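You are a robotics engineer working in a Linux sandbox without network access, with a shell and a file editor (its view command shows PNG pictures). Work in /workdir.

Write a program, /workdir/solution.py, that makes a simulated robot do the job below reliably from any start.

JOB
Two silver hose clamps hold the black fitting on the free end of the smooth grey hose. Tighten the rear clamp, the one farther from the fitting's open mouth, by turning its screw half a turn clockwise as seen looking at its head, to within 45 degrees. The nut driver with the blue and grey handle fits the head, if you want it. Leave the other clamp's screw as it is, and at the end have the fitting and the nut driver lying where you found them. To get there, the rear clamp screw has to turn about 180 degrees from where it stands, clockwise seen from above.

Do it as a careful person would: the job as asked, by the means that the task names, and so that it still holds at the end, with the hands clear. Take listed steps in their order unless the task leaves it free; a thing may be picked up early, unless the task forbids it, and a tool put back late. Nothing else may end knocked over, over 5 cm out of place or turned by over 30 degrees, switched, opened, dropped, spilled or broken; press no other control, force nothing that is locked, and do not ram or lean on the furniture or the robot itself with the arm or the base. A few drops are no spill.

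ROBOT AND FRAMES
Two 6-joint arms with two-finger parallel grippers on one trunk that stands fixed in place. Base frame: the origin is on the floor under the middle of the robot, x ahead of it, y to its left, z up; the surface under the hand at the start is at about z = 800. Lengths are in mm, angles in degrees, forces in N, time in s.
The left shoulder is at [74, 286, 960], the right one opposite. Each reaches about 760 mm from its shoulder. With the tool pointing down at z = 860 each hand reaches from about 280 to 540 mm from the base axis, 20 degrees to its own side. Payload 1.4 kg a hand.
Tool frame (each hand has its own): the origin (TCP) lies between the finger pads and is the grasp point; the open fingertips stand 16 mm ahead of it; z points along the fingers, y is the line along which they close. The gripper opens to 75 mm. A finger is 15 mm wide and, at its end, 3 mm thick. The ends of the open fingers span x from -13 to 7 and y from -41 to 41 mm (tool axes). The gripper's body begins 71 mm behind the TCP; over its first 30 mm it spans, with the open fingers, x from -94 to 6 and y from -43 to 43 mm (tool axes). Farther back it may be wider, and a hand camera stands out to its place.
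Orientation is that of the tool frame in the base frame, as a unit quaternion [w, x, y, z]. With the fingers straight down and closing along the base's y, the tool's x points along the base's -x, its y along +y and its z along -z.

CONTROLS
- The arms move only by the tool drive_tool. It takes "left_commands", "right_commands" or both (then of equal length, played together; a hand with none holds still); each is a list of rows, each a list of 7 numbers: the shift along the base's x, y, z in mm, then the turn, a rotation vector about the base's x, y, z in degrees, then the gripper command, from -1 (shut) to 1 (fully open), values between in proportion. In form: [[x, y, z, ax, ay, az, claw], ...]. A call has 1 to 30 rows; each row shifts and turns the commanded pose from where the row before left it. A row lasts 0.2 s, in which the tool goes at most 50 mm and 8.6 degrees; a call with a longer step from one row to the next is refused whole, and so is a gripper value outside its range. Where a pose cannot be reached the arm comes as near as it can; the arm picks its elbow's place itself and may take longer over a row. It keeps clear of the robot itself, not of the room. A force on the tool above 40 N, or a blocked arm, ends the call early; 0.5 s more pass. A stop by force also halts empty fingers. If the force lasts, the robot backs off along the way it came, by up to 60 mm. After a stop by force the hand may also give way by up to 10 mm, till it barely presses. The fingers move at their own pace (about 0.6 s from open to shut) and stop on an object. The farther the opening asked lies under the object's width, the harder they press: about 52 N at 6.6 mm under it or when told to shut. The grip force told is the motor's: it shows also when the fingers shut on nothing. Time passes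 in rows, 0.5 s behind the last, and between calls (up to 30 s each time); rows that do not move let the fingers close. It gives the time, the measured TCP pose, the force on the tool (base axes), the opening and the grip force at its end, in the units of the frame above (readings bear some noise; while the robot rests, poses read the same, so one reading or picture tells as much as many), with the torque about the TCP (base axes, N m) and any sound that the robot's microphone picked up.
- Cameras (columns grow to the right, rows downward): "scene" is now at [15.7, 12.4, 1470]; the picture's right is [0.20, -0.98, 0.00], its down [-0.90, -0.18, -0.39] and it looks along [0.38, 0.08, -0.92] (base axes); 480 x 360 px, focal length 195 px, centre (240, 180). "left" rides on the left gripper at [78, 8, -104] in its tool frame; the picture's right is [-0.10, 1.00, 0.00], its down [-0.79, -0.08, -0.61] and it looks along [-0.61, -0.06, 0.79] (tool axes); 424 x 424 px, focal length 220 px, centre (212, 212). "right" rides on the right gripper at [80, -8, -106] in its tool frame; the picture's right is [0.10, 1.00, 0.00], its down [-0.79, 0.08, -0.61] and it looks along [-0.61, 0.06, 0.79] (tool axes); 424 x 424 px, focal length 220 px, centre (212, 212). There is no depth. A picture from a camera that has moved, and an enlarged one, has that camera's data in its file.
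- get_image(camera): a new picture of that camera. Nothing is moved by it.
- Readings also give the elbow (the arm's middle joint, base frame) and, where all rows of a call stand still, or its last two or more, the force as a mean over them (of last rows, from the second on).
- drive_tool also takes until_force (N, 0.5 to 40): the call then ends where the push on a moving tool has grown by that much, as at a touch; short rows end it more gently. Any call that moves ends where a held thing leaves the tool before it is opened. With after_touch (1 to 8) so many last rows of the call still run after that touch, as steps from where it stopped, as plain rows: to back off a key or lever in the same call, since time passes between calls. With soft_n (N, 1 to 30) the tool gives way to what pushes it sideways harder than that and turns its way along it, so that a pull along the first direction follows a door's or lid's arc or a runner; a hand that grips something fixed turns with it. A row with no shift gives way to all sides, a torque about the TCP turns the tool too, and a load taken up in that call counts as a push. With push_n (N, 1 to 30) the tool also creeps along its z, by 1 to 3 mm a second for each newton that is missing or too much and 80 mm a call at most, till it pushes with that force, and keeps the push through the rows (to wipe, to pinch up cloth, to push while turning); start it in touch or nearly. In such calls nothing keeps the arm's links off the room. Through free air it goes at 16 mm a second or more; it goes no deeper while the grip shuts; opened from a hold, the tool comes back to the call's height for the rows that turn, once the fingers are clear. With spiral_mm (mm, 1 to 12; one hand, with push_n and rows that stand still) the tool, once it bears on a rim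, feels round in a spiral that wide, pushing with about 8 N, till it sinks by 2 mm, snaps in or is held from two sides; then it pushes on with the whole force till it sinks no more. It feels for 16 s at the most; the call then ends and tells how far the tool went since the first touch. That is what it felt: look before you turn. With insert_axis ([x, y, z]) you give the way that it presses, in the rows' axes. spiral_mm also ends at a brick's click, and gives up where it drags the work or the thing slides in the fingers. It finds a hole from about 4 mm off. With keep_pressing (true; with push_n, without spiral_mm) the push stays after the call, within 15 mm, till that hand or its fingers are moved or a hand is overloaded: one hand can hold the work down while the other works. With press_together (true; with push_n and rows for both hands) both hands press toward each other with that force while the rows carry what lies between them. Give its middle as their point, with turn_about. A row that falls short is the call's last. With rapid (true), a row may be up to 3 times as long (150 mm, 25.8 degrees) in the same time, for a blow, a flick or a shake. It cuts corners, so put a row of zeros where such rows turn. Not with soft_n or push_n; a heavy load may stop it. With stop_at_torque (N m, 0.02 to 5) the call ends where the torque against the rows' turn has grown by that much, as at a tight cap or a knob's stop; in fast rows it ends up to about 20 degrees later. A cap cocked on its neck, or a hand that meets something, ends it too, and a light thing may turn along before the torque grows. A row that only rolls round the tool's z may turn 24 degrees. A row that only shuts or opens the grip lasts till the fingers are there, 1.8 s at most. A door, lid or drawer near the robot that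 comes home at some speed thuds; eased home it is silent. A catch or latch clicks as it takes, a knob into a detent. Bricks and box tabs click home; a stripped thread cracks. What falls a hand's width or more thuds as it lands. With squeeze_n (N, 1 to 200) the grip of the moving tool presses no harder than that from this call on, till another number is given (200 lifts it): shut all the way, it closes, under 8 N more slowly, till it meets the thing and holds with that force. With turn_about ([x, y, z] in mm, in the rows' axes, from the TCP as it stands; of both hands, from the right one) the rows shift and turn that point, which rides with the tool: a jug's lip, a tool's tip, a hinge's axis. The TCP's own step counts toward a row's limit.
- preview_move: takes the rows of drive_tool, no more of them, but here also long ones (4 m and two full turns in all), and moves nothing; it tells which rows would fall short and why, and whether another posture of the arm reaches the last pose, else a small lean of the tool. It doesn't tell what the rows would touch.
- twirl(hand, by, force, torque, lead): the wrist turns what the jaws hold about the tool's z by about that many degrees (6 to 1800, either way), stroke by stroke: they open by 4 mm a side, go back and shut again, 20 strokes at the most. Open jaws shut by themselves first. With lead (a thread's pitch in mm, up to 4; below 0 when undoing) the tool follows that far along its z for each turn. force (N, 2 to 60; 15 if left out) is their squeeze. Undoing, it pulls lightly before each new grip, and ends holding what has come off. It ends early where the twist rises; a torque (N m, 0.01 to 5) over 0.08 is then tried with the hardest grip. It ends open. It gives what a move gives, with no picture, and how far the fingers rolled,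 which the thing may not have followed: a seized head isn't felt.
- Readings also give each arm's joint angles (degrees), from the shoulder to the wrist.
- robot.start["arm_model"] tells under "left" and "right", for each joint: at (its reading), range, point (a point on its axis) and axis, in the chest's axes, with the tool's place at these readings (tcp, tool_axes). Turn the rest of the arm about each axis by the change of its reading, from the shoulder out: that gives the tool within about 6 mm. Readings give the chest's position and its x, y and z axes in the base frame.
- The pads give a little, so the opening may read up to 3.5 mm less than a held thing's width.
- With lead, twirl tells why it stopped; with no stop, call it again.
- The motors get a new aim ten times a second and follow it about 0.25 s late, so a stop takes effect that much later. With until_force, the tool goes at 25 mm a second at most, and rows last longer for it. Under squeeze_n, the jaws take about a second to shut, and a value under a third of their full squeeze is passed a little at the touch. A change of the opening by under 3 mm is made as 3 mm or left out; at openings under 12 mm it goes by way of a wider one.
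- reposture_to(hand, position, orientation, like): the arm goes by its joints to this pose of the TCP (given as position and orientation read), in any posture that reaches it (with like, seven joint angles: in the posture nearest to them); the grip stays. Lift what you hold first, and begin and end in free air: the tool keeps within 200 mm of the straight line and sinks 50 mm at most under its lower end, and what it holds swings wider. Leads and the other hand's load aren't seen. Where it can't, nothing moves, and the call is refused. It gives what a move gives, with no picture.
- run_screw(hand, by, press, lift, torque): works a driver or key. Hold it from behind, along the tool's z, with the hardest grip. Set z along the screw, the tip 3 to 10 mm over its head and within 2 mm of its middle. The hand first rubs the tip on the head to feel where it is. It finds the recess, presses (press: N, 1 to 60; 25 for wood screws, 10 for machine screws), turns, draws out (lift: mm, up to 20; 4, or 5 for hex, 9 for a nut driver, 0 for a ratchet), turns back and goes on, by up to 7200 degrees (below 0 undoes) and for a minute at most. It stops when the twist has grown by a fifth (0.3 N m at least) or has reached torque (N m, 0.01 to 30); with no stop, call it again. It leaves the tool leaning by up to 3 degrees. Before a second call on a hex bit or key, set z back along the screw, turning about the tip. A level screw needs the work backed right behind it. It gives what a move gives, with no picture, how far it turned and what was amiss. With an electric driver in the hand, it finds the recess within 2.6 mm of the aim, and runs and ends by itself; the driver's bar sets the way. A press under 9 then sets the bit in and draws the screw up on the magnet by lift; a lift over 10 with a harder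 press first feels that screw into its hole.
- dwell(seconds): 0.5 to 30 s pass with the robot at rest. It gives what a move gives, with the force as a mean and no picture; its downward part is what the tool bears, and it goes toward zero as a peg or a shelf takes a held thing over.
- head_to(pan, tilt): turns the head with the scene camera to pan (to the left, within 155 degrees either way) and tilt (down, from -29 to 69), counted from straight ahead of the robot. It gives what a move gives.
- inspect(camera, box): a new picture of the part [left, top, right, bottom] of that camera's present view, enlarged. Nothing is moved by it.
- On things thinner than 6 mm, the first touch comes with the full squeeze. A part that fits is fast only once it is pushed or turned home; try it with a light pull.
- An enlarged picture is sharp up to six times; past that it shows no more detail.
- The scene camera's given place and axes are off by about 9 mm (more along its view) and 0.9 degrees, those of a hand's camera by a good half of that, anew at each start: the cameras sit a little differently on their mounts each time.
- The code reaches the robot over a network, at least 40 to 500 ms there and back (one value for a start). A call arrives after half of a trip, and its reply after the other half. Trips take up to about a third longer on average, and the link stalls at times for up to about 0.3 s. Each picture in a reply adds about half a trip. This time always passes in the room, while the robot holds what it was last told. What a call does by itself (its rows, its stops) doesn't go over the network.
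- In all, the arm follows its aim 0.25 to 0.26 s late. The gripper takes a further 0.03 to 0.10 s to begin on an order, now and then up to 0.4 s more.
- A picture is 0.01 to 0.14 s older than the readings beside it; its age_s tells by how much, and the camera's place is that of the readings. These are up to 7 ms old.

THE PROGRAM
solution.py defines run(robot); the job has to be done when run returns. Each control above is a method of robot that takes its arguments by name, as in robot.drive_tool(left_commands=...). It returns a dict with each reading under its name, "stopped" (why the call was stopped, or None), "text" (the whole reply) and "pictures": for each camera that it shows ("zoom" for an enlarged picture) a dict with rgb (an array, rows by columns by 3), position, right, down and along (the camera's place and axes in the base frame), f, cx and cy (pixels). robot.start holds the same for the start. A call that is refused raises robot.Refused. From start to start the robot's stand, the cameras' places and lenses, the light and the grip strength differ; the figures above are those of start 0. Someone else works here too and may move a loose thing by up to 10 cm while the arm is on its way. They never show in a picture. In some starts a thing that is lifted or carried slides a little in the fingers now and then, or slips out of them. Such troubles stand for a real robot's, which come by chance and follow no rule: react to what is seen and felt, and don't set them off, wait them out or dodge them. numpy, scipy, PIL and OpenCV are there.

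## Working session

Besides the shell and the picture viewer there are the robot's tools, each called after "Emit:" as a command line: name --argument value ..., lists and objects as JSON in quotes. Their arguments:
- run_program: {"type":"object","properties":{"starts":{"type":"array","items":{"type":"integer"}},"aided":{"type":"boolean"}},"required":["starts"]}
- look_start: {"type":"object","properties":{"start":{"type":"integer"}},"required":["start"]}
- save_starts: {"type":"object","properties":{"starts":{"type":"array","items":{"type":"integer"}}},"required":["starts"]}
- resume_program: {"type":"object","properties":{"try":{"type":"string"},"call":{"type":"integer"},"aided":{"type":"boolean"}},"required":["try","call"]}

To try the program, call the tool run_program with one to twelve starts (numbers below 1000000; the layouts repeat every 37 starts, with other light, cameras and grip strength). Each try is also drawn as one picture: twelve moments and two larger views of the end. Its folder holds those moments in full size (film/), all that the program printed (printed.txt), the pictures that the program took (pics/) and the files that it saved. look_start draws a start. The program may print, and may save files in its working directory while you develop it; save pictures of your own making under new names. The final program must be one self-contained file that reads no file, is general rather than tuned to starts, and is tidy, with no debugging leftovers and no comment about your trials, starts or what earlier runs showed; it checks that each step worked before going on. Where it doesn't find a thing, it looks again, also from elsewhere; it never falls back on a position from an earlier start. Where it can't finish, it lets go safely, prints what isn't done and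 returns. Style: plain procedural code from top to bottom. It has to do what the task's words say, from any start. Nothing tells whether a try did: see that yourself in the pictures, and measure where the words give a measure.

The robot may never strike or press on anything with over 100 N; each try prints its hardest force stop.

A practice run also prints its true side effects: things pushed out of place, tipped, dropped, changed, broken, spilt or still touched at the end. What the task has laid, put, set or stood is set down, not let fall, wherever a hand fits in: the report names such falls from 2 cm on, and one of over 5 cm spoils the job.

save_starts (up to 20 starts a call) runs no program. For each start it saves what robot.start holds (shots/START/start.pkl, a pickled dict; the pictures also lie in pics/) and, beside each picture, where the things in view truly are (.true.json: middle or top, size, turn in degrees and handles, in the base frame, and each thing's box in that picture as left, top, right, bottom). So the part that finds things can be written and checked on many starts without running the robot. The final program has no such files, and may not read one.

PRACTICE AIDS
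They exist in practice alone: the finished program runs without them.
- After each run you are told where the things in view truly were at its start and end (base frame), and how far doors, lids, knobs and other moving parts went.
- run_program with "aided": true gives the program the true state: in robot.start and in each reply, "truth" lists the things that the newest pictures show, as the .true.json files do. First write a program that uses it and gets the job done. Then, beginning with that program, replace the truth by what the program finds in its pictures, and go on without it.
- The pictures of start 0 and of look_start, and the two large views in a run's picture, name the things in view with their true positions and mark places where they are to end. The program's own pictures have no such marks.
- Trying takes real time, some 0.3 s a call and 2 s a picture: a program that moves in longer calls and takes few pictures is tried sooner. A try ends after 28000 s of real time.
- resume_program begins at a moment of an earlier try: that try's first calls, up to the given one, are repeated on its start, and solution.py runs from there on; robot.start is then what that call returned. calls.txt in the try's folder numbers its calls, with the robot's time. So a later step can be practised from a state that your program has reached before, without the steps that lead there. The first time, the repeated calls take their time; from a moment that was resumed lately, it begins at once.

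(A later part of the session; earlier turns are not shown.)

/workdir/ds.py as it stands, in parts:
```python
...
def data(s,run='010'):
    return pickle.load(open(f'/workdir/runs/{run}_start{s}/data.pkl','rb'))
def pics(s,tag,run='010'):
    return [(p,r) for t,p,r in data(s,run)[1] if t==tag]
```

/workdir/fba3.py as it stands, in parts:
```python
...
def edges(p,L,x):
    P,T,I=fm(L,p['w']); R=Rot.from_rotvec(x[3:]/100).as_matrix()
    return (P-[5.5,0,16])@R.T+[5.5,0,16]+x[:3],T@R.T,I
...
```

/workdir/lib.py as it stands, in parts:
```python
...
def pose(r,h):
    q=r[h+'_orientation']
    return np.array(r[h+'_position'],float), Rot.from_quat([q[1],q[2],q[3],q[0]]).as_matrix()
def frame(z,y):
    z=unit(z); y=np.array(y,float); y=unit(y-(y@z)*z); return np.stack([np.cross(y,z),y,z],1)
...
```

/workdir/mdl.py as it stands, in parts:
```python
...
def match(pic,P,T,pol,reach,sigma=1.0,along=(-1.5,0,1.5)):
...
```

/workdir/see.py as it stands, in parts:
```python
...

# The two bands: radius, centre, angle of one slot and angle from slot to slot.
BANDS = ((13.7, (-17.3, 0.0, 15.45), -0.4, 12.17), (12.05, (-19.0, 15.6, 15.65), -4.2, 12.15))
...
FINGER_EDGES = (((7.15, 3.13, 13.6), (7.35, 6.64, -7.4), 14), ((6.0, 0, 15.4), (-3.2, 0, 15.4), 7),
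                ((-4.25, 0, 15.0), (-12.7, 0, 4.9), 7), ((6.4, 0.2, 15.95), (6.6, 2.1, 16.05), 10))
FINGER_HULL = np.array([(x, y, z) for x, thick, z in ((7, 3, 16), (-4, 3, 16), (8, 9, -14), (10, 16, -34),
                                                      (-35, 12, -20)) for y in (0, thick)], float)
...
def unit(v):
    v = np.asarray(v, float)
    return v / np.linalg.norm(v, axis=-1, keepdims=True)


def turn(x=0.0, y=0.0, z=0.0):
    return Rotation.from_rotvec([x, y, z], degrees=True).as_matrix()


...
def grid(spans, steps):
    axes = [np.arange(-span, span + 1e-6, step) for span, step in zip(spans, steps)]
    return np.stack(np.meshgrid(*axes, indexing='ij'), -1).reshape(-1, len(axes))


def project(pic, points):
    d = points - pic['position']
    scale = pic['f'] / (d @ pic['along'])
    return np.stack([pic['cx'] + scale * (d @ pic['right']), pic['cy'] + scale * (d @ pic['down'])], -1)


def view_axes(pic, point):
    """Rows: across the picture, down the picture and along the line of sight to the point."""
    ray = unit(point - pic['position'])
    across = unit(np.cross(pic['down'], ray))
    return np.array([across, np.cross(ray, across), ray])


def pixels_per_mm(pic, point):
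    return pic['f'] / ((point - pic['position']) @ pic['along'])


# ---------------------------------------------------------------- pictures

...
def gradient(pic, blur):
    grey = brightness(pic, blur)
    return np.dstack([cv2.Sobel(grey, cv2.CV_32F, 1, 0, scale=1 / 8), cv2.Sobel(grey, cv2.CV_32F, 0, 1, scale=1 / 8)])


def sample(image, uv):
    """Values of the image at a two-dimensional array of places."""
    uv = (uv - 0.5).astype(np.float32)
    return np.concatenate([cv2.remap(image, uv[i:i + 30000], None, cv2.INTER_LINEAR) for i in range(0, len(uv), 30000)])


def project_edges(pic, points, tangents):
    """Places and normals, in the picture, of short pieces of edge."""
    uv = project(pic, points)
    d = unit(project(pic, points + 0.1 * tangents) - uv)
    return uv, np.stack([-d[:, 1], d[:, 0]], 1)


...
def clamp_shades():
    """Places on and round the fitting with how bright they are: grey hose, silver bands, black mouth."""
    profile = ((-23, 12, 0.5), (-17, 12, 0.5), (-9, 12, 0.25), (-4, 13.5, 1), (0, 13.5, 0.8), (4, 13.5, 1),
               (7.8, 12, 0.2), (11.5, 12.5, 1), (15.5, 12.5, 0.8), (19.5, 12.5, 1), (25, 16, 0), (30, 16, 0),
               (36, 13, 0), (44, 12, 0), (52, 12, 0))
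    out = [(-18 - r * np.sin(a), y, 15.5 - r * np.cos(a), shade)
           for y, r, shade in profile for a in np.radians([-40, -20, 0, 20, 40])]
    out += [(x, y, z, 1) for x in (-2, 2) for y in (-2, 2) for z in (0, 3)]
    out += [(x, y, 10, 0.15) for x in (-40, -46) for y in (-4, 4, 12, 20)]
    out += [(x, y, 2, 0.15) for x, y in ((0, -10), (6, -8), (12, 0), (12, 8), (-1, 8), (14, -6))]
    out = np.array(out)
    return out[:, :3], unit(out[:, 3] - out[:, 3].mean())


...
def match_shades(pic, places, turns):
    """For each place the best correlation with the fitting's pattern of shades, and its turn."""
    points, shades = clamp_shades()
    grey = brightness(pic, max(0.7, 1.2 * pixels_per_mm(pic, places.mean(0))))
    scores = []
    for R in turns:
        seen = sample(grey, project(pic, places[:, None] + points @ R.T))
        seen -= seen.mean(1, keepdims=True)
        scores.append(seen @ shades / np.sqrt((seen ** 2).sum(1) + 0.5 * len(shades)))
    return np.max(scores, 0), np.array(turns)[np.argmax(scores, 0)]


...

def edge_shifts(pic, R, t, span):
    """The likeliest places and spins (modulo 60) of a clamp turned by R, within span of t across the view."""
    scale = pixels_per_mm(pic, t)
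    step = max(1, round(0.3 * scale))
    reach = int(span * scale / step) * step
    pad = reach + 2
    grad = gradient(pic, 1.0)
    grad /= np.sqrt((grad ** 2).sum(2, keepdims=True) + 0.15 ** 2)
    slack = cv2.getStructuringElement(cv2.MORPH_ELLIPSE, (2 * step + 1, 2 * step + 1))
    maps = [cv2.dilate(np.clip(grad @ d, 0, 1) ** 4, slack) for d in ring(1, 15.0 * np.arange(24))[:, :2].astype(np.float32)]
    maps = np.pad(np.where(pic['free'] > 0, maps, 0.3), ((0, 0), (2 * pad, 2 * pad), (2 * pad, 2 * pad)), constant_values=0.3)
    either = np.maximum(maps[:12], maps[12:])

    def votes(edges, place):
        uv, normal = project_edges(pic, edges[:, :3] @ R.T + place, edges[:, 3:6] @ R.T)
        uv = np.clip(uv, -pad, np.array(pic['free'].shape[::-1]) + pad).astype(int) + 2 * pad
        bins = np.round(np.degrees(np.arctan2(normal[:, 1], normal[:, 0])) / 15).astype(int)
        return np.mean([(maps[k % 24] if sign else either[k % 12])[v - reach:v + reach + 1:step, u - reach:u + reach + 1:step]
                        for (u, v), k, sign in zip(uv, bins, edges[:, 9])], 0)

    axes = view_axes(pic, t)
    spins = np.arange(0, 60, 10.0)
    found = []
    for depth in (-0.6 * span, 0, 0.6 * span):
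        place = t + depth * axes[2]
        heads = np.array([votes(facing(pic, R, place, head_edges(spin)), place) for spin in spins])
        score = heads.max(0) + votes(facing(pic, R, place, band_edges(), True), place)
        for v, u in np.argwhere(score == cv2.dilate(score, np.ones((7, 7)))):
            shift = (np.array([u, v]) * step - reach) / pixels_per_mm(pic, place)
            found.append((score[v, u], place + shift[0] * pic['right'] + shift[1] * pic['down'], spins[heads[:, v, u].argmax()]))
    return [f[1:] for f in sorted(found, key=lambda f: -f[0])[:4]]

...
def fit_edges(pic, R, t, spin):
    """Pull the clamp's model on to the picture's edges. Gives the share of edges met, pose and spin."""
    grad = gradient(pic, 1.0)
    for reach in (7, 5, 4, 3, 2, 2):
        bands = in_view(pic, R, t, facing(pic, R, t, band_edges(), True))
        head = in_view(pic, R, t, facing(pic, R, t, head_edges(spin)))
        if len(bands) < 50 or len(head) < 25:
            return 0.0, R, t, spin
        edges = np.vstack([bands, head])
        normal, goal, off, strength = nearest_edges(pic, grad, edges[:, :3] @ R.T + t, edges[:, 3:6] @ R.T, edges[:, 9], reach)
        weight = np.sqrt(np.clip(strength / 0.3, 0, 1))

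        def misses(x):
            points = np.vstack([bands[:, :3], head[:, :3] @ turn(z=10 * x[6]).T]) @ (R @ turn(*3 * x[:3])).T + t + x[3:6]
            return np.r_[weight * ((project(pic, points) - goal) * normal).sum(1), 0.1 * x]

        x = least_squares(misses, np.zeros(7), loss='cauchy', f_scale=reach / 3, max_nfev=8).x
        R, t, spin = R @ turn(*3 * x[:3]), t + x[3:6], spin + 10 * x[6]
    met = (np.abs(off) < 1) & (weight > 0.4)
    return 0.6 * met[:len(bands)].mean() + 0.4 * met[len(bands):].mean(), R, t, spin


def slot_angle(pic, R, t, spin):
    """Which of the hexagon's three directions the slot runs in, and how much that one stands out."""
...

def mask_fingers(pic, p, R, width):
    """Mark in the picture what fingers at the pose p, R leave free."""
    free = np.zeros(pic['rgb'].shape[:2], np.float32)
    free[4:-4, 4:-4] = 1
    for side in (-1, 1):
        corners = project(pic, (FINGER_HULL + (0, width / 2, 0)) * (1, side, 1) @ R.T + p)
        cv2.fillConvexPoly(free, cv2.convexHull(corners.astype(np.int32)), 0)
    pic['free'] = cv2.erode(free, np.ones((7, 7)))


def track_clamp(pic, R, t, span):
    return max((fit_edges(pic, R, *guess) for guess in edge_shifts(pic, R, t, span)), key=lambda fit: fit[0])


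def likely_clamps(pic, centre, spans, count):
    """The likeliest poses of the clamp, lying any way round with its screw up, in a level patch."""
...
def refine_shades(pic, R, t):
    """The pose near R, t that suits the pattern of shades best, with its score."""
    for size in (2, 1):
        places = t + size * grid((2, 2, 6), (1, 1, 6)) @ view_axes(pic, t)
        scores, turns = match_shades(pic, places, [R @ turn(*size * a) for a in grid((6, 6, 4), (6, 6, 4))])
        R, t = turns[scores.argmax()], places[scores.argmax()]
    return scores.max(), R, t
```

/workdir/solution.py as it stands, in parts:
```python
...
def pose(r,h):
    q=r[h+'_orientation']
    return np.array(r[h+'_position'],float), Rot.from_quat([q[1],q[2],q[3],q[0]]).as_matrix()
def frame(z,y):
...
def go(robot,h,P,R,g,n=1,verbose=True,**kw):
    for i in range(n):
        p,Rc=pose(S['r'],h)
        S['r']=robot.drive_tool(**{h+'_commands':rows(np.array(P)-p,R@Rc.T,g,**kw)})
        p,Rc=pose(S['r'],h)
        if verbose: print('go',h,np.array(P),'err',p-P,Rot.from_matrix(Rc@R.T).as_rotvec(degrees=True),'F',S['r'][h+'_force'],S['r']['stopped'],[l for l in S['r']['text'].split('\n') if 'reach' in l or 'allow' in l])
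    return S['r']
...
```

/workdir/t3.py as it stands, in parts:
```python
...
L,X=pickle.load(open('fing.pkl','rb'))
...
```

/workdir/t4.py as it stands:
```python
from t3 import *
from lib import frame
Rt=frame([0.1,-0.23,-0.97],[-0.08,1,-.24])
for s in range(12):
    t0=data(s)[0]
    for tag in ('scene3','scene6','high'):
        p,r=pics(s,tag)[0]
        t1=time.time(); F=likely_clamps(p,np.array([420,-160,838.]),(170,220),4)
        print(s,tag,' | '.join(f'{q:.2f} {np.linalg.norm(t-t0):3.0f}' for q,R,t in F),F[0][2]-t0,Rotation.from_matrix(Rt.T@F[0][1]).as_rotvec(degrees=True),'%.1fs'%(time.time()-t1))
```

View /tmp/m.png

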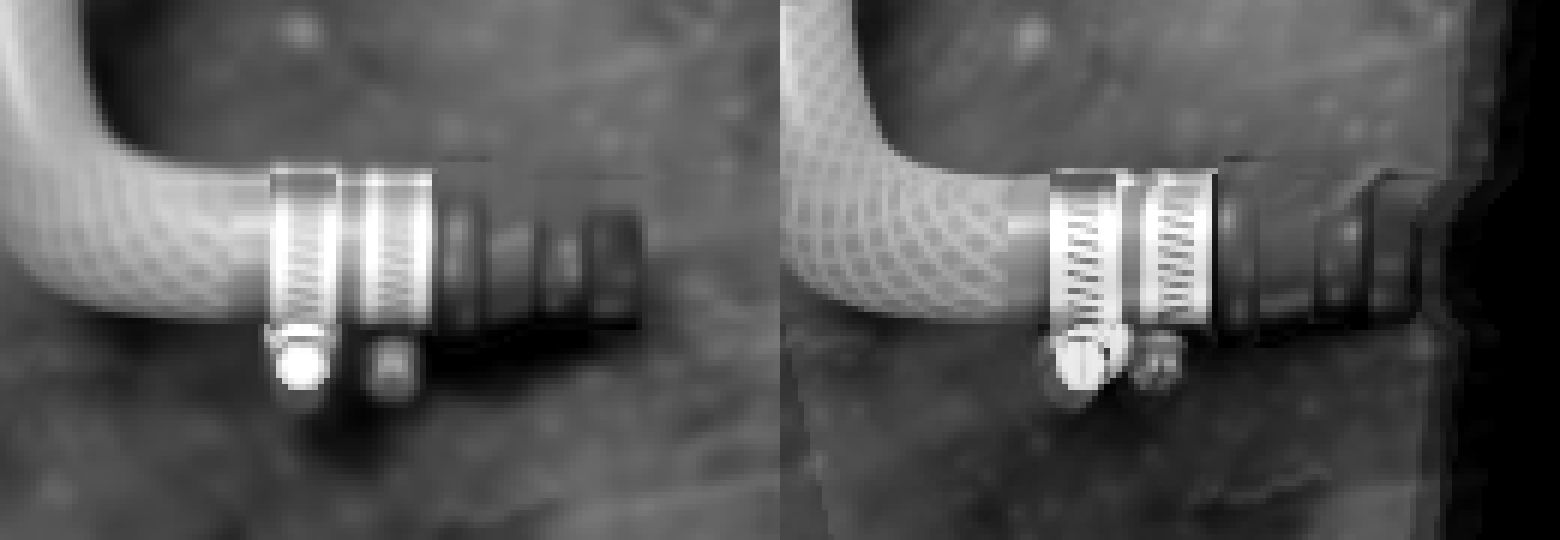

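```bash
cd /workdir && python3 - <<'E'
s=open('see.py').read()
a=s.index("    profile = ((-23"); b=s.index("    out = np.array(out)\n    return out[:, :3], unit")
s=s[:a]+"""    profile = ((-26, 11.5, 0.7), (-20, 11.5, 0.7), (-14, 11.5, 0.7), (-8.5, 11.5, 0.6), (-4, 13.7, 1), (0, 13.7, 0.8),
               (4, 13.7, 1), (7.8, 11.5, 0.55), (11.5, 12, 1), (15.5, 12, 0.8), (19.5, 12, 1), (24, 15, 0.3),
               (29, 16, 0.25), (36, 13, 0.25), (44, 12, 0.2), (52, 12, 0.2))
    out = [(-18 - r * np.sin(a), y, 15.5 - r * np.cos(a), shade)
           for y, r, shade in profile for a in np.radians([-25, 0, 20, 40])]
    out += [(x, y, z, 0.95) for x in (-1.5, 1.5) for y in (-1.5, 1.5) for z in (0, 3)]
    out += [(x, y, 15, shade) for x, shade in ((-46, 0.35), (-38, 0.35), (16, 0.2)) for y in range(-20, 41, 6)]
    out += [(0, y, 12, 0.15) for y in (-26, -20, -14, -10, 26, 32)]
"""+s[b:]
s=s.replace("0.5 * len(shades)","1.0 * len(shades)")
open('see.py','w').write(s)
E
python3 t4.py
```

```text
0 scene3 0.89  28 | 0.75 218 | 0.69  52 | 0.69 194 [ 23.8   4.7 -14.9] [ 4.1  3.2 -2.4] 1.5s
0 scene6 0.89  28 | 0.76 186 | 0.67 139 | 0.67 148 [ 23.8   4.7 -14.9] [-1.9  3.3 -2.2] 0.9s
0 high 0.86   9 | 0.70  33 | 0.68 187 | 0.67 153 [ 5.1  5.8 -5.1] [-1.9  4.7 -3.4] 1.1s
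1 scene3 0.91  17 | 0.77 240 | 0.71  34 | 0.66 287 [  4.1   2.5 -16.8] [ 4.1  3.2 -2.4] 1.6s
1 scene6 0.91  17 | 0.80 221 | 0.76 181 | 0.72 198 [  4.1   2.5 -16.8] [ 4.1  3.2 -2.4] 0.9s
1 high 0.91  10 | 0.74  31 | 0.69 128 | 0.69 241 [ 7.9 -2.8 -5.6] [ 4.1  4.5 -3.7] 1.4s
2 scene3 0.94  37 | 0.76  57 | 0.71 181 | 0.70  54 [ 33.2  -5.6 -15.7] [ 4.   3.1 -6.4] 1.6s
2 scene6 0.92  31 | 0.78 168 | 0.75 183 | 0.73 144 [28.8 -4.4 -9.6] [ 4.   3.1 -6.4] 0.8s
2 high 0.91  18 | 0.70  19 | 0.68 194 | 0.67 231 [ -3.5   5.3 -16.4] [-13.9   4.2  -2.9] 1.2s
3 scene3 0.90  17 | 0.71  39 | 0.70 230 | 0.67 143 [  0.8 -15.9  -5.4] [-1.9  3.3 -2.2] 1.5s
3 scene6 0.89  15 | 0.77 168 | 0.74 203 | 0.73 152 [ -2.2 -15.   -0.3] [-1.9  3.3 -2.2] 0.8s
3 high 0.90  17 | 0.70  24 | 0.70 198 | 0.69 185 [  5.1   0.7 -16.3] [-7.8  4.2 -2.1] 1.1s
4 scene3 0.92  25 | 0.74  23 | 0.70  49 | 0.68 193 [ 14.6 -14.7 -14.8] [ 4.   3.1 -6.4] 1.4s
4 scene6 0.91  20 | 0.78 199 | 0.70  49 | 0.67 171 [ 10.6 -12.5 -10.6] [ 4.1  3.2 -2.4] 0.9s
4 high 0.91  20 | 0.72  22 | 0.70 125 | 0.66 184 [  2.   12.9 -15.2] [ -8.1   2.9 -10. ] 1.1s
5 scene3 0.92  17 | 0.76 238 | 0.70  19 | 0.66 276 [ -6.8   0.5 -15.5] [ 4.1  4.5 -3.7] 1.4s
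5 scene6 0.90  17 | 0.75 162 | 0.74 125 | 0.71 128 [ -6.8   0.5 -15.5] [-7.9  4.1 -3.1] 0.6s
5 high 0.93  16 | 0.73  24 | 0.71 126 | 0.67 200 [  5.    8.8 -11.8] [-2.7 -3.5 -8.7] 1.4s
6 scene3 0.93  26 | 0.74  35 | 0.70 226 | 0.68 195 [ 13.2 -17.8 -14.2] [ 4.1  4.5 -3.7] 1.5s
6 scene6 0.93  26 | 0.76 174 | 0.74 210 | 0.71 191 [ 13.2 -17.8 -14.2] [ 4.1  4.5 -3.7] 0.9s
6 high 0.92  18 | 0.71  28 | 0.71 210 | 0.66 147 [ -4.1   7.3 -16.3] [-2.   3.2 -6.2] 1.2s
7 scene3 0.92  18 | 0.71 209 | 0.70  31 | 0.69 271 [  2.5  10.8 -14.8] [ 4.   3.1 -6.4] 1.4s
7 scene6 0.91  18 | 0.81 157 | 0.75 202 | 0.74 131 [  2.5  10.8 -14.8] [ 4.   3.1 -6.4] 0.8s
7 high 0.92  16 | 0.72  17 | 0.72 183 | 0.67 212 [-12.    0.7 -11. ] [ 3.9  4.5 -7.7] 1.1s
8 scene3 0.91  24 | 0.74 219 | 0.69 203 | 0.68 279 [  9.4 -16.8 -14.5] [-1.9  3.3 -2.2] 1.5s
8 scene6 0.91  24 | 0.78 185 | 0.72 164 | 0.66 146 [  9.4 -16.8 -14.5] [-1.9  3.3 -2.2] 0.8s
8 high 0.88  19 | 0.72  27 | 0.70 175 | 0.69 126 [ 10.4   3.3 -15.5] [ -2.1   2.3 -10.1] 1.1s
9 scene3 0.92  30 | 0.79 372 | 0.70  43 | 0.70 205 [ 14.1  21.  -16.2] [ 4.1  3.2 -2.4] 1.4s
9 scene6 0.91  30 | 0.80 165 | 0.74 199 | 0.73 154 [ 14.1  21.  -16.2] [ 4.1  3.2 -2.4] 0.8s
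9 high 0.82  18 | 0.65  49 | 0.64  68 | 0.61 292 [-11.9   7.4 -10.5] [-2.1  2.4 -6.1] 1.3s
10 scene3 0.94  12 | 0.76  37 | 0.71  32 | 0.70 187 [-0.   8.8 -8.6] [-1.6 10.8  0.5] 1.4s
10 scene6 0.93  18 | 0.77 124 | 0.76 155 | 0.72 188 [  1.    7.5 -16.1] [-1.8  3.4  1.8] 0.7s
10 high 0.92  17 | 0.75 203 | 0.68  22 | 0.66  37 [-10.6 -12.    5.5] [ 4.   3.1 -6.4] 1.2s
11 scene3 0.92  30 | 0.78 259 | 0.70  53 | 0.64 238 [ 25.2   5.7 -15.6] [-1.9  3.3 -2.2] 1.3s
11 scene6 0.91  30 | 0.79 143 | 0.76 163 | 0.73 130 [ 25.2   5.7 -15.6] [-1.9  3.3 -2.2] 0.5s
11 high 0.85  26 | 0.74  20 | 0.62 156 | 0.59 213 [  5.2  22.  -13.7] [ -2.7  -3.7 -10. ] 1.3s
```

```bash
cd /workdir && python3 - <<'E'
s=open('see.py').read()
s=s.replace("places = t + size * grid((2, 2, 6), (1, 1, 6)) @ view_axes(pic, t)","places = t + size * grid((3, 3), (1, 1)) @ view_axes(pic, t)[:2]")
s=s.replace("def edge_shifts(pic, R, t, span):","def edge_shifts(pic, R, t, span, depths):").replace("for depth in (-0.6 * span, 0, 0.6 * span):","for depth in depths:")
s=s.replace("""def track_clamp(pic, R, t, span):
    return max((fit_edges(pic, R, *guess) for guess in edge_shifts(pic, R, t, span)), key=lambda fit: fit[0])""",
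"""def track_clamp(pic, R, t, span=12, depths=(-7, 0, 7)):
    return max((fit_edges(pic, R, *guess) for guess in edge_shifts(pic, R, t, span, depths)), key=lambda fit: fit[0])


def acquire_clamp(pic, R, t):
    \"\"\"Fit the clamp when its pose is known only roughly.\"\"\"
    places = t + grid((36, 36), (2, 2)) @ view_axes(pic, t)[:2]
    scores, turns = match_shades(pic, places, [R @ turn(z=yaw) for yaw in (-10, 0, 10)])
    shading, R, t = refine_shades(pic, turns[scores.argmax()], places[scores.argmax()])
    distance = np.linalg.norm(t - pic['position'])
    fits = [track_clamp(pic, R @ turn(y=tilt), t, 5, distance * np.linspace(-0.1, 0.1, 7)) for tilt in (-7, 0, 7)]
    _, R, t, _ = max(fits, key=lambda fit: fit[0])
    return shading, track_clamp(pic, R, t, 5)""")
open('see.py','w').write(s)
E
cat > t7.py <<'E'
from t3 import *
from lib import frame
from multiprocessing import Pool
Rt=frame([0.1,-0.23,-0.97],[-0.08,1,-.24])
def job(s):
    rng=np.random.default_rng(s); t0=data(s)[0]; out=[]
    for tag in ('scene6','high3'):
        p,r=pics(s,tag)[0]
        if tag=='scene6': p['free']=np.ones(p['rgb'].shape[:2],np.float32)
        else: P,R=pose(r,'right'); mask_fingers(p,P+R@X[s][:3],R,r['right_width'])
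        o=[]
        for k in range(4):
            t1=time.time(); sh,(q,R,t,spin)=acquire_clamp(p,turn(z=rng.uniform(-10,15))@turn(y=180),t0+rng.uniform(-1,1,3)*[15,15,10]); o.append(f'{sh:.2f} {q:.2f} {t-t0}')
        out.append(f'{s} {tag} '+' | '.join(o)+' %.1fs'%(time.time()-t1))
        if tag=='scene6':
            F=likely_clamps(p,np.array([420,-160,838.]),(170,220),4)[1:]
            out[-1]+=' false '+' '.join('%.2f/%.2f'%(sh,f[0]) for sh,f in (acquire_clamp(p,R,t) for q,R,t in F if np.linalg.norm(t-t0)>80))
    return out
cv2.setNumThreads(1)
with Pool(6) as P:
    for o in P.map(job,range(12)): print('\n'.join(o))
E
nproc; OMP_NUM_THREADS=1 python3 t7.py
```

```text
2multiprocessing.pool.RemoteTraceback: 
"""
Traceback (most recent call last):
  File "/workdir/t7.py", line 17, in job
    out[-1]+=' false '+' '.join('%.2f/%.2f'%(sh,f[0]) for sh,f in (acquire_clamp(p,R,t) for q,R,t in F if np.linalg.norm(t-t0)>80))
                       ~~~~~~~~^^^^^^^^^^^^^^^^^^^^^^^^^^^^^^^^^^^^^^^^^^^^^^^^^^^^^^^^^^^^^^^^^^^^^^^^^^^^^^^^^^^^^^^^^^^^^^^^^^^^
  File "/workdir/t7.py", line 17, in <genexpr>
    out[-1]+=' false '+' '.join('%.2f/%.2f'%(sh,f[0]) for sh,f in (acquire_clamp(p,R,t) for q,R,t in F if np.linalg.norm(t-t0)>80))
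                                                                  ^^^^^^^^^^^^^^^^^^^^^^^^^^^^^^^^^^^^^^^^^^^^^^^^^^^^^^^^^^^^^^^^
  File "/workdir/t7.py", line 17, in <genexpr>
    out[-1]+=' false '+' '.join('%.2f/%.2f'%(sh,f[0]) for sh,f in (acquire_clamp(p,R,t) for q,R,t in F if np.linalg.norm(t-t0)>80))
                                                                   ~~~~~~~~~~~~~^^^^^^^
  File "/workdir/see.py", line 282, in acquire_clamp
    return shading, track_clamp(pic, R, t, 5)
                    ~~~~~~~~~~~^^^^^^^^^^^^^^
  File "/workdir/see.py", line 271, in track_clamp
    return max((fit_edges(pic, R, *guess) for guess in edge_shifts(pic, R, t, span, depths)), key=lambda fit: fit[0])
  File "/workdir/see.py", line 271, in <genexpr>
    return max((fit_edges(pic, R, *guess) for guess in edge_shifts(pic, R, t, span, depths)), key=lambda fit: fit[0])
                ~~~~~~~~~^^^^^^^^^^^^^^^^
  File "/workdir/see.py", line 229, in fit_edges
    bands = in_view(pic, R, t, facing(pic, R, t, band_edges(), True))
  File "/workdir/see.py", line 173, in in_view
    return edges[sample(pic['free'], project(pic, edges[:, :3] @ R.T + t)[None])[0] > 0.99]
                 ~~~~~~^^^^^^^^^^^^^^^^^^^^^^^^^^^^^^^^^^^^^^^^^^^^^^^^^^^^^^^^^
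  File "/workdir/see.py", line 78, in sample
    return np.concatenate([cv2.remap(image, uv[i:i + 30000], None, cv2.INTER_LINEAR) for i in range(0, len(uv), 30000)])
                           ~~~~~~~~~^^^^^^^^^^^^^^^^^^^^^^^^^^^^^^^^^^^^^^^^^^^^^^^^
cv2.error: OpenCV(4.12.0) /io/opencv/modules/imgproc/src/imgwarp.cpp:1703: error: (-215:Assertion failed) !_map1.empty() in function 'remap'

"""

The above exception was the direct cause of the following exception:

Traceback (most recent call last):
  File "/workdir/t7.py", line 21, in <module>
    for o in P.map(job,range(12)): print('\n'.join(o))
             ~~~~~^^^^^^^^^^^^^^^
cv2.error: OpenCV(4.12.0) /io/opencv/modules/imgproc/src/imgwarp.cpp:1703: error: (-215:Assertion failed) !_map1.empty() in function 'remap'
```

```bash
cd /workdir && python3 - <<'E'
s=open('see.py').read()
s=s.replace("""    return edges[sample(pic['free'], project(pic, edges[:, :3] @ R.T + t)[None])[0] > 0.99]""",
"""    u, v = np.clip(project(pic, edges[:, :3] @ R.T + t), 0, np.array(pic['free'].shape[::-1]) - 1).astype(int).T
    return edges[pic['free'][v, u] > 0]""")
s=s.replace("""    grad = gradient(pic, 1.0)
    for reach in (7, 5, 4, 3, 2, 2):""","""    grad = gradient(pic, 1.0)
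    guess = R, t, spin
    for reach in (7, 5, 4, 3, 2, 2):""").replace("            return 0.0, R, t, spin\n","            return 0.0, *guess\n")
s=s.replace("""    met = (np.abs(off) < 1)""","""    if R[:, 2] @ guess[0][:, 2] < np.cos(np.radians(20)):
        return 0.0, *guess
    met = (np.abs(off) < 1)""")
open('see.py','w').write(s)
E
sed -i 's/Pool(6)/Pool(2)/; s/for k in range(4)/for k in range(3)/' t7.py; OMP_NUM_THREADS=1 python3 t7.py
```

```text
0 scene6 0.89 0.78 [16.5  6.3 -6. ] | 0.89 0.78 [16.5  6.4 -5.8] | 0.89 0.78 [16.5  6.3 -6. ] 1.1s false 0.76/0.33 0.70/0.18 0.67/0.38
0 high3 0.85 0.89 [ 2.9  6.3 -5.2] | 0.85 0.89 [ 2.9  6.3 -5.2] | 0.84 0.89 [ 2.9  6.3 -5.2] 1.1s
1 scene6 0.91 0.74 [-3.   4.7 -3.5] | 0.91 0.73 [-2.7  4.6 -3.9] | 0.91 0.80 [  1.8   3.1 -12.9] 1.1s false 0.80/0.45 0.78/0.33 0.73/0.42
1 high3 0.92 0.86 [  9.6  -2.4 -11.1] | 0.91 0.86 [  9.5  -2.4 -11. ] | 0.90 0.86 [  9.6  -2.4 -11. ] 1.1s
2 scene6 0.92 0.78 [18.3  0.5  6.3] | 0.92 0.83 [20.1 -0.5  2.9] | 0.92 0.80 [18.3  0.5  6.2] 1.2s false 0.78/0.35 0.76/0.41 0.73/0.43
2 high3 0.91 0.87 [-7.5  5.9 -5.4] | 0.91 0.88 [-7.5  5.9 -5.4] | 0.91 0.88 [-7.5  5.9 -5.4] 1.2s
3 scene6 0.89 0.83 [ -7.1 -13.2   6. ] | 0.89 0.83 [ -7.  -13.2   6. ] | 0.89 0.84 [ -7.2 -13.1   6.2] 1.2s false 0.78/0.33 0.75/0.38 0.73/0.39
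3 high3 0.90 0.85 [-2.5 -0.  -0.7] | 0.90 0.85 [-2.5 -0.  -0.7] | 0.91 0.85 [-2.5 -0.  -0.7] 1.2s
4 scene6 0.91 0.81 [  4.1 -10.   -0.8] | 0.91 0.81 [  4.1 -10.   -0.7] | 0.91 0.81 [  4.2 -10.1  -0.9] 1.1s false 0.76/0.33 0.67/0.43
4 high3 0.91 0.85 [-6.2 11.9  0.4] | 0.91 0.85 [-6.2 11.9  0.4] | 0.91 0.85 [-6.2 11.9  0.4] 1.2s
5 scene6 0.91 0.85 [ -4.5   0.4 -20.5] | 0.91 0.85 [ -4.6   0.4 -20.4] | 0.91 0.85 [ -4.6   0.4 -20.4] 1.1s false 0.76/0.47 0.76/0.39 0.71/0.34
5 high3 0.93 0.83 [-1.7  8.1  4. ] | 0.93 0.83 [-1.7  8.1  4. ] | 0.93 0.83 [-1.7  8.1  4. ] 1.2s
6 scene6 0.92 0.88 [  8.4 -15.6  -7.3] | 0.92 0.88 [  8.4 -15.6  -7.3] | 0.92 0.79 [  6.3 -14.4  -3. ] 1.1s false 0.77/0.48 0.74/0.49 0.71/0.41
6 high3 0.93 0.84 [-10.    6.5  -0.4] | 0.93 0.84 [-10.    6.5  -0.4] | 0.93 0.82 [-10.1   6.5  -0.3] 1.2s
7 scene6 0.90 0.81 [ -0.8  12.1 -10.9] | 0.91 0.73 [-1.5 12.3 -8.9] | 0.91 0.76 [-3.7 13.  -4.9] 1.2s false 0.81/0.32 0.76/0.48 0.75/0.45
7 high3 0.92 0.84 [-16.1   0.7   0.9] | 0.93 0.84 [-16.1   0.7   0.9] | 0.93 0.84 [-16.1   0.7   0.9] 1.2s
8 scene6 0.90 0.82 [  2.5 -14.3  -5.8] | 0.90 0.82 [  2.4 -14.3  -5.8] | 0.90 0.83 [  2.5 -14.3  -5.8] 1.1s false 0.78/0.41 0.72/0.41 0.73/0.38
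8 high3 0.88 0.89 [  7.9   4.2 -12.1] | 0.88 0.88 [  7.9   4.2 -12.1] | 0.88 0.89 [  7.9   4.2 -12.1] 1.2s
9 scene6 0.90 0.85 [ 14.   20.6 -17.5] | 0.91 0.85 [ 13.7  20.8 -17. ] | 0.91 0.84 [ 13.8  20.8 -17. ] 1.2s false 0.80/0.38 0.75/0.39 0.73/0.49
9 high3 0.81 0.86 [-15.9   1.8  -2.3] | 0.81 0.86 [-15.9   1.7  -2.2] | 0.81 0.86 [-15.9   1.8  -2.3] 1.2s
10 scene6 0.93 0.85 [-8.6  9.9  0.9] | 0.93 0.85 [-8.6  9.9  0.9] | 0.93 0.85 [-8.6  9.9  0.9] 1.2s false 0.77/0.60 0.78/0.33 0.74/0.42
10 high3 0.92 0.87 [ -3.6 -11.6  -1.3] | 0.93 0.87 [ -3.6 -11.6  -1.3] | 0.93 0.87 [ -3.6 -11.6  -1.3] 1.2s
11 scene6 0.91 0.86 [17.3  7.5 -4.3] | 0.91 0.86 [17.3  7.5 -4.3] | 0.91 0.86 [17.3  7.5 -4.3] 1.2s false 0.81/0.31 0.77/0.43 0.72/0.33
11 high3 0.83 0.87 [-6.2 11.5  5.5] | 0.85 0.87 [-6.2 11.5  5.5] | 0.85 0.87 [-6.2 11.5  5.5] 1.2s
```

```bash
cd /workdir && cat > act.py <<'E'


def finger_offset(views):
    """How far from their read place the hand camera shows the fingers (tool axes), and how well they match."""
    shares = [((np.arange(n) + 0.5)[:, None] / n, np.array(a), np.array(b)) for a, b, n in FINGER_EDGES]
    outline = np.vstack([a + f * (b - a) for f, a, b in shares])
    tangents = np.vstack([unit(b - a) + 0 * f for f, a, b in shares])
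    axes = unit([(-0.52, 0.05, 0.85), (0, 1, 0), (0.85, 0, 0.52)])
    best = np.zeros(3)
    for spans, steps, blur in (((26, 12, 14), (2, 0.7, 0.7), 3.0), ((3, 1, 1.5), (0.5, 0.17, 0.17), 1.5)):
        offsets = best + grid(spans, steps) @ axes
        score = 0
        for pic in views:
            p, R, width = pic['hand']
            grad = gradient(pic, max(1.0, blur * pic['f'] / 1000))
            for side in ((1, -1, 1), (1, 1, 1)):
                points = (outline + (0, width / 2, 0)) * side
                _, normal = project_edges(pic, (points + best) @ R.T + p, tangents * side @ R.T)
                seen = sample(grad, project(pic, (points + offsets[:, None]) @ R.T + p))
                score = score + ((seen * normal).sum(2) ** 2 / ((seen ** 2).sum(2) + 0.03 ** 2)).mean(1)
        best = offsets[score.argmax()]
    return best, score.max() / (2 * len(views))


# ---------------------------------------------------------------- moving and looking

class Trouble(Exception):
    """A step did not work."""


def hand_pose(state, hand='right'):
    w, x, y, z = state['reading'][hand + '_orientation']
    return np.array(state['reading'][hand + '_position'], float), Rotation.from_quat([x, y, z, w]).as_matrix()


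def drive(robot, state, shift, rotation, width, hand='right', step=25, angle=6):
    """Shift and turn the hand (base axes) with the fingers set to the given opening."""
    count = int(np.clip(np.ceil(max(np.linalg.norm(shift) / step, np.linalg.norm(rotation) / angle)), 1, 30))
    row = [float(v) for v in (*np.divide(shift, count), *np.divide(rotation, count), 2 * width / WIDE - 1)]
    state['reading'] = robot.drive_tool(**{hand + '_commands': [row] * count})
    if state['reading']['stopped']:
        raise Trouble('the %s arm was stopped: %s' % (hand, state['reading']['stopped']))


def move_to(robot, state, place, R, width, within, hand='right', step=25):
    """Go to a pose, and add what the soft joints leave missing until the reading is that near."""
    for _ in range(6):
        p, now = hand_pose(state, hand)
        drive(robot, state, place - p, Rotation.from_matrix(R @ now.T).as_rotvec(degrees=True), width, hand, step)
        miss = np.linalg.norm(hand_pose(state, hand)[0] - place)
        log('   move', hand, place, hand_pose(state, hand)[0] - place, Rotation.from_matrix(hand_pose(state, hand)[1] @ R.T).as_rotvec(degrees=True), state['reading'][hand + '_force'])
        if miss < within:
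            return
    if miss > within + 10:
        raise Trouble('the %s hand does not reach %s' % (hand, np.round(place)))


def look(robot, state, camera, point, size):
    """An enlarged picture that shows about size mm round the point."""
    if camera == 'scene':
        whole = state['scene']
    else:
        p, R = hand_pose(state)
        whole = dict(state['lens'], position=p + R @ state['lens']['position'],
                     **{axis: R @ state['lens'][axis] for axis in ('right', 'down', 'along')})
    full = np.array(whole['rgb'].shape[1::-1])
    box = full * np.clip(size * pixels_per_mm(whole, point) / full[1], 1 / 6, 1)
    corner = np.clip(project(whole, point) - box / 2, 0, full - box).astype(int)
    pic = robot.inspect(camera=camera, box=[int(v) for v in (*corner, *corner + box.astype(int))])['pictures']['zoom']
    pic['free'] = np.pad(np.ones(np.subtract(pic['rgb'].shape[:2], 12), np.float32), 6)
    if camera != 'scene':
        pic['hand'] = p, R, state['reading']['right_width']
        mask_fingers(pic, state['offset'])
    keep(pic, state)
    return pic


def search(robot, state, camera, centre, spans):
    """The clamp's pose if that camera shows it in the patch round centre, else None."""
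    overview = look(robot, state, camera, centre, 2.2 * min(spans))
    for _, R, t in likely_clamps(overview, centre, spans, 3):
        shading, (edges, R, t, _) = acquire_clamp(look(robot, state, camera, t + R @ (-10, 10, 0), 130), R, t)
        log('search', camera, '%.2f %.2f' % (shading, edges), t, R[:, 2], R[:, 1])
        if shading + edges > 1.5:
            return R, t
    return None


def withdraw(robot, state):
    """Bring the right hand back close to the trunk, where it can pass sideways clear of the room."""
    p, _ = hand_pose(state)
    move_to(robot, state, np.array([min(p[0], LANE_X), p[1], LANE_Z]), DOWN, WIDE, 15)


def survey(robot, state):
    """Find the clamp with the scene camera, the right hand out of its way."""
    withdraw(robot, state)
    move_to(robot, state, np.array([LANE_X, -300, LANE_Z]), DOWN, WIDE, 15)
    for pan, tilt, centre in ((0, 55, (430, -140)), (-25, 62, (430, -240)), (15, 50, (480, 0))):
        state['reading'] = robot.head_to(pan=pan, tilt=tilt)
        state['scene'] = robot.get_image(camera='scene')['pictures']['scene']
        found = search(robot, state, 'scene', np.array([*centre, SURFACE_Z + 35.0]), (190, 230))
        if found:
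            return found
    raise Trouble('the fitting with its two clamps was not found')


def approach(robot, state):
    """Bring the right hand over the rear screw, until its own camera has the clamp."""
    for _ in range(3):
        R, t = survey(robot, state)
        hover = t - HOVER * R[:, 2]
        move_to(robot, state, np.array([LANE_X, hover[1], LANE_Z]), DOWN, WIDE, 15)
        move_to(robot, state, hover, R, WIDE, 10)
        state['clamp'] = search(robot, state, 'right', t, (120, 120))
        if state['clamp']:
            return
    raise Trouble('the hand camera does not show the clamp')


def measure_fingers(robot, state):
    """Find where the fingers are in the hand camera's view, from pictures at several openings."""
    views = []
    for clearance, width in ((45, WIDE), (45, 30), (22, 50), (22, 26), (30, WIDE), (16, 36)):
        R, t = state['clamp']
        move_to(robot, state, t - R @ (state['offset'] + (0, 0, TIP + clearance)), R, width, 6)
        set_fingers(robot, state, width)
        p, now = hand_pose(state)
        views.append(look(robot, state, 'right', p + now @ (0, 0, TIP - 4), width + 34))
        before = state['offset']
        state['offset'], match = finger_offset(views)
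        log('fingers', state['offset'], '%.2f' % match)
        if len(views) >= 4 and match > 0.55 and np.linalg.norm(state['offset'] - before) < 1.2:
            return
    raise Trouble('the fingers cannot be made out in the hand camera')


def set_fingers(robot, state, width):
    for _ in range(3):
        drive(robot, state, np.zeros(3), np.zeros(3), width)
        if width == 0 or abs(state['reading']['right_width'] - width) < 3:
            return
    raise Trouble('the fingers do not go to %.0f mm' % width)


def observe(robot, state):
    """Measure the clamp's pose and its screw's slot anew. Gives the head's place between the fingers (tool axes)."""
    R, t = state['clamp']
    for size, span in ((48, 12), (70, 24)):
        pic = look(robot, state, 'right', t + R @ (-9, 4, 4), size)
        edges, R_seen, t_seen, spin = track_clamp(pic, R, t, span)
        if edges > 0.65:
            state['clamp'] = R_seen, t_seen
            state['spin'] = spin
            state['slot'] = slot_angle(pic, R_seen, t_seen, spin)
            p, now, _ = pic['hand']
            log('  seen %.2f' % edges, 'slot %.1f (%.1f)' % state['slot'], 'head', (t_seen - p) @ now - state['offset'], 'rel', Rotation.from_matrix(R_seen.T @ now).as_rotvec(degrees=True), 't', t_seen)
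            return (t_seen - p) @ now - state['offset']
    raise Trouble('the clamp is lost from view')


def line_up(robot, state, roll, depth, within):
    """Set the open fingers on either side of the screw's axis, their tips depth below the head's top."""
    goal = np.array([GRIP_X, 0, TIP - depth])
    for _ in range(5):
        R, t = state['clamp']
        R = R @ turn(z=roll)
        move_to(robot, state, t - R @ (state['offset'] + goal), R, READY, 0.7 * min(within), step=8)
        if np.all(np.abs(observe(robot, state) - goal) < within):
            return
    raise Trouble('the fingers do not line up with the screw')
E
python3 - <<'E'
s=open('/workdir/see.py').read()
a=s.index("def mask_fingers"); b=s.index("def track_clamp")
s=s[:a]+'''def mask_fingers(pic, offset):
    """Strike what the fingers hide from the picture's free area."""
    p, R, width = pic['hand']
    for side in (-1, 1):
        corners = project(pic, ((FINGER_HULL + (0, width / 2, 0)) * (1, side, 1) + offset) @ R.T + p)
        outline = cv2.convexHull(corners.astype(np.int32))
        cv2.fillConvexPoly(pic['free'], outline, 0)
        cv2.polylines(pic['free'], [outline], True, 0, 7)


'''+s[b:]
s=s.replace("# The two bands:","""SURFACE_Z = 800
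WIDE = 75               # the gripper's full opening
READY = 16              # its opening round the screw's head
TIP = 16                # the fingertips, ahead of the TCP
GRIP_X = 1.0            # the middle of the fingertips, along the tool's x
HOVER = 85              # the TCP over the screw, for the hand camera's first look
LANE_X, LANE_Z = 230, 1000
DOWN = np.diag([-1.0, 1.0, -1.0])

# The two bands:""")
open('/workdir/see.py','w').write(s)
E
cat > dbg.py <<'E'


import pickle
np.set_printoptions(precision=1, suppress=True, linewidth=200)
KEPT=[]; LOG=[]
def keep(pic,state):
    KEPT.append((dict(pic),{k:v for k,v in state.items() if k in('clamp','offset','spin','slot')},{k:v for k,v in state['reading'].items() if k not in('pictures','text','arm_model')})); LOG.append('  pic %d t=%.1f'%(len(KEPT)-1,state['reading']['t']))
def log(*a): LOG.append(' '.join(str(x) for x in a))
def dump():
    pickle.dump(KEPT,open('kept.pkl','wb')); open('log.txt','w').write('\n'.join(LOG)+'\n')
E
cat > exp1.py <<'E'
def begin(robot):
    state = {'reading': robot.start, 'offset': np.zeros(3)}
    pic = robot.start['pictures']['right']
    p, R = hand_pose(state)
    state['lens'] = dict(pic, position=(pic['position'] - p) @ R, **{axis: pic[axis] @ R for axis in ('right', 'down', 'along')})
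    return state
def run(robot):
    state=begin(robot)
    try:
        move_to(robot, state, np.array([320, 330, 1000.]), DOWN, WIDE, 30, 'left')
        approach(robot,state); measure_fingers(robot,state)
        line_up(robot,state,0,-6,(1.5,1.5,2))
        for d in (-1,.5,2,3.5,5,6.5,8,10):
            try: line_up(robot,state,0,d,(1.5,1.2,.6))
            except Trouble as e: log(e)
            set_fingers(robot,state,0); set_fingers(robot,state,0)
            h=observe(robot,state)
            log('GRIP depth',d,'%.1f'%(TIP-h[2]),h,state['reading']['right_width'],state['reading']['right_force'])
            set_fingers(robot,state,READY); observe(robot,state)
    except Trouble as e: log('TROUBLE',e); print(e)
    finally: dump()
E
cat see.py act.py dbg.py exp1.py > solution.py
```

```text
(no output)
```

Emit:
run_program --starts '[9]'

```text
start 9: the program ran to its end; ended at 68 s after 70 calls; force stops 0; side effects: rear screw is still touched; picture: runs/011_start9/film.png
truly, at the start (base frame, mm): rear clamp screw middle [365.0, -102.0, 835.0], turned to 0.0 degrees (shut 0.0, open 1980.0); front clamp screw middle [369.0, -93.0, 808.0], turned to 0.0 degrees (shut 0.0, open 720.0); cam adapter middle [378.0, -81.0, 816.0], turned -174.0 degrees; outlet hose middle [499.0, -120.0, 851.0]; nut driver middle [300.0, 312.0, 816.0], turned 90.0 degrees; timber offcut middle [590.0, -164.0, 818.0], turned 90.0 degrees; gauge coupler first cam lever middle [459.0, 341.0, 818.0], turned to 0.0 degrees (shut 0.0, open 125.0); gauge coupler second cam lever middle [510.0, 343.0, 818.0], turned to 0.0 degrees (shut 0.0, open 125.0); gauge coupler middle [482.0, 390.0, 827.0], turned -177.0 degrees; pump wire middle [691.0, -182.0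, 824.0]
truly, at the end (base frame, mm): rear clamp screw middle [365.0, -101.0, 835.0], turned to 0.0 degrees (shut 0.0, open 1980.0); cam adapter middle [378.0, -80.0, 816.0], turned -175.0 degrees; front clamp screw middle [369.0, -91.0, 808.0], turned to 0.0 degrees (shut 0.0, open 720.0); outlet hose middle [499.0, -119.0, 851.0]; nut driver middle [300.0, 312.0, 816.0], turned 90.0 degrees; gauge coupler first cam lever middle [459.0, 341.0, 818.0], turned to 0.0 degrees (shut 0.0, open 125.0); timber offcut middle [590.0, -164.0, 818.0], turned 90.0 degrees; gauge coupler middle [482.0, 390.0, 827.0], turned -177.0 degrees; gauge coupler second cam lever middle [510.0, 343.0, 818.0], turned to 0.0 degrees (shut 0.0, open 125.0); pump wire middle [691.0, -182.0, 824.0]; hose clamp middle [572.0, 461.0, 809.0], turned -170.0 degrees; clamp tray middle [600.0, 465.0, 815.0], turned 90.0 degrees; hose clamp middle [621.0, 417.0, 809.0], turned 100.0 degrees; hose clamp middle [621.0, 507.0, 809.0], turned -70.0 degrees; battery plug middle [535.0, 688.0, 893.0], turned 90.0 degrees; strainer bowl middle [728.0, 405.0, 875.0], turned 90.0 degrees
truly, parts that move: rear clamp screw turns from 0 (shut) to 1980 (open) degrees: 0 at the start, 0 to 0 on the way, 0 at the end; front clamp screw turns from 0 (shut) to 720 (open) degrees: 0 at the start, 0 to 0 on the way, 0 at the end; gauge coupler first cam lever turns from 0 (shut) to 125 (open) degrees: 0 at the start, 0 to 0 on the way, 0 at the end; gauge coupler second cam lever turns from 0 (shut) to 125 (open) degrees: 0 at the start, 0 to 0 on the way, 0 at the end; supply valve lever turns from 0 (shut) to 90 (open) degrees: 0 at the start, 0 to 0 on the way, 0 at the end; pump outlet clamp screw turns from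 0 (shut) to 720 (open) degrees: 630 at the start, 630 to 630 on the way, 630 at the end
the clamp is lost from view
```

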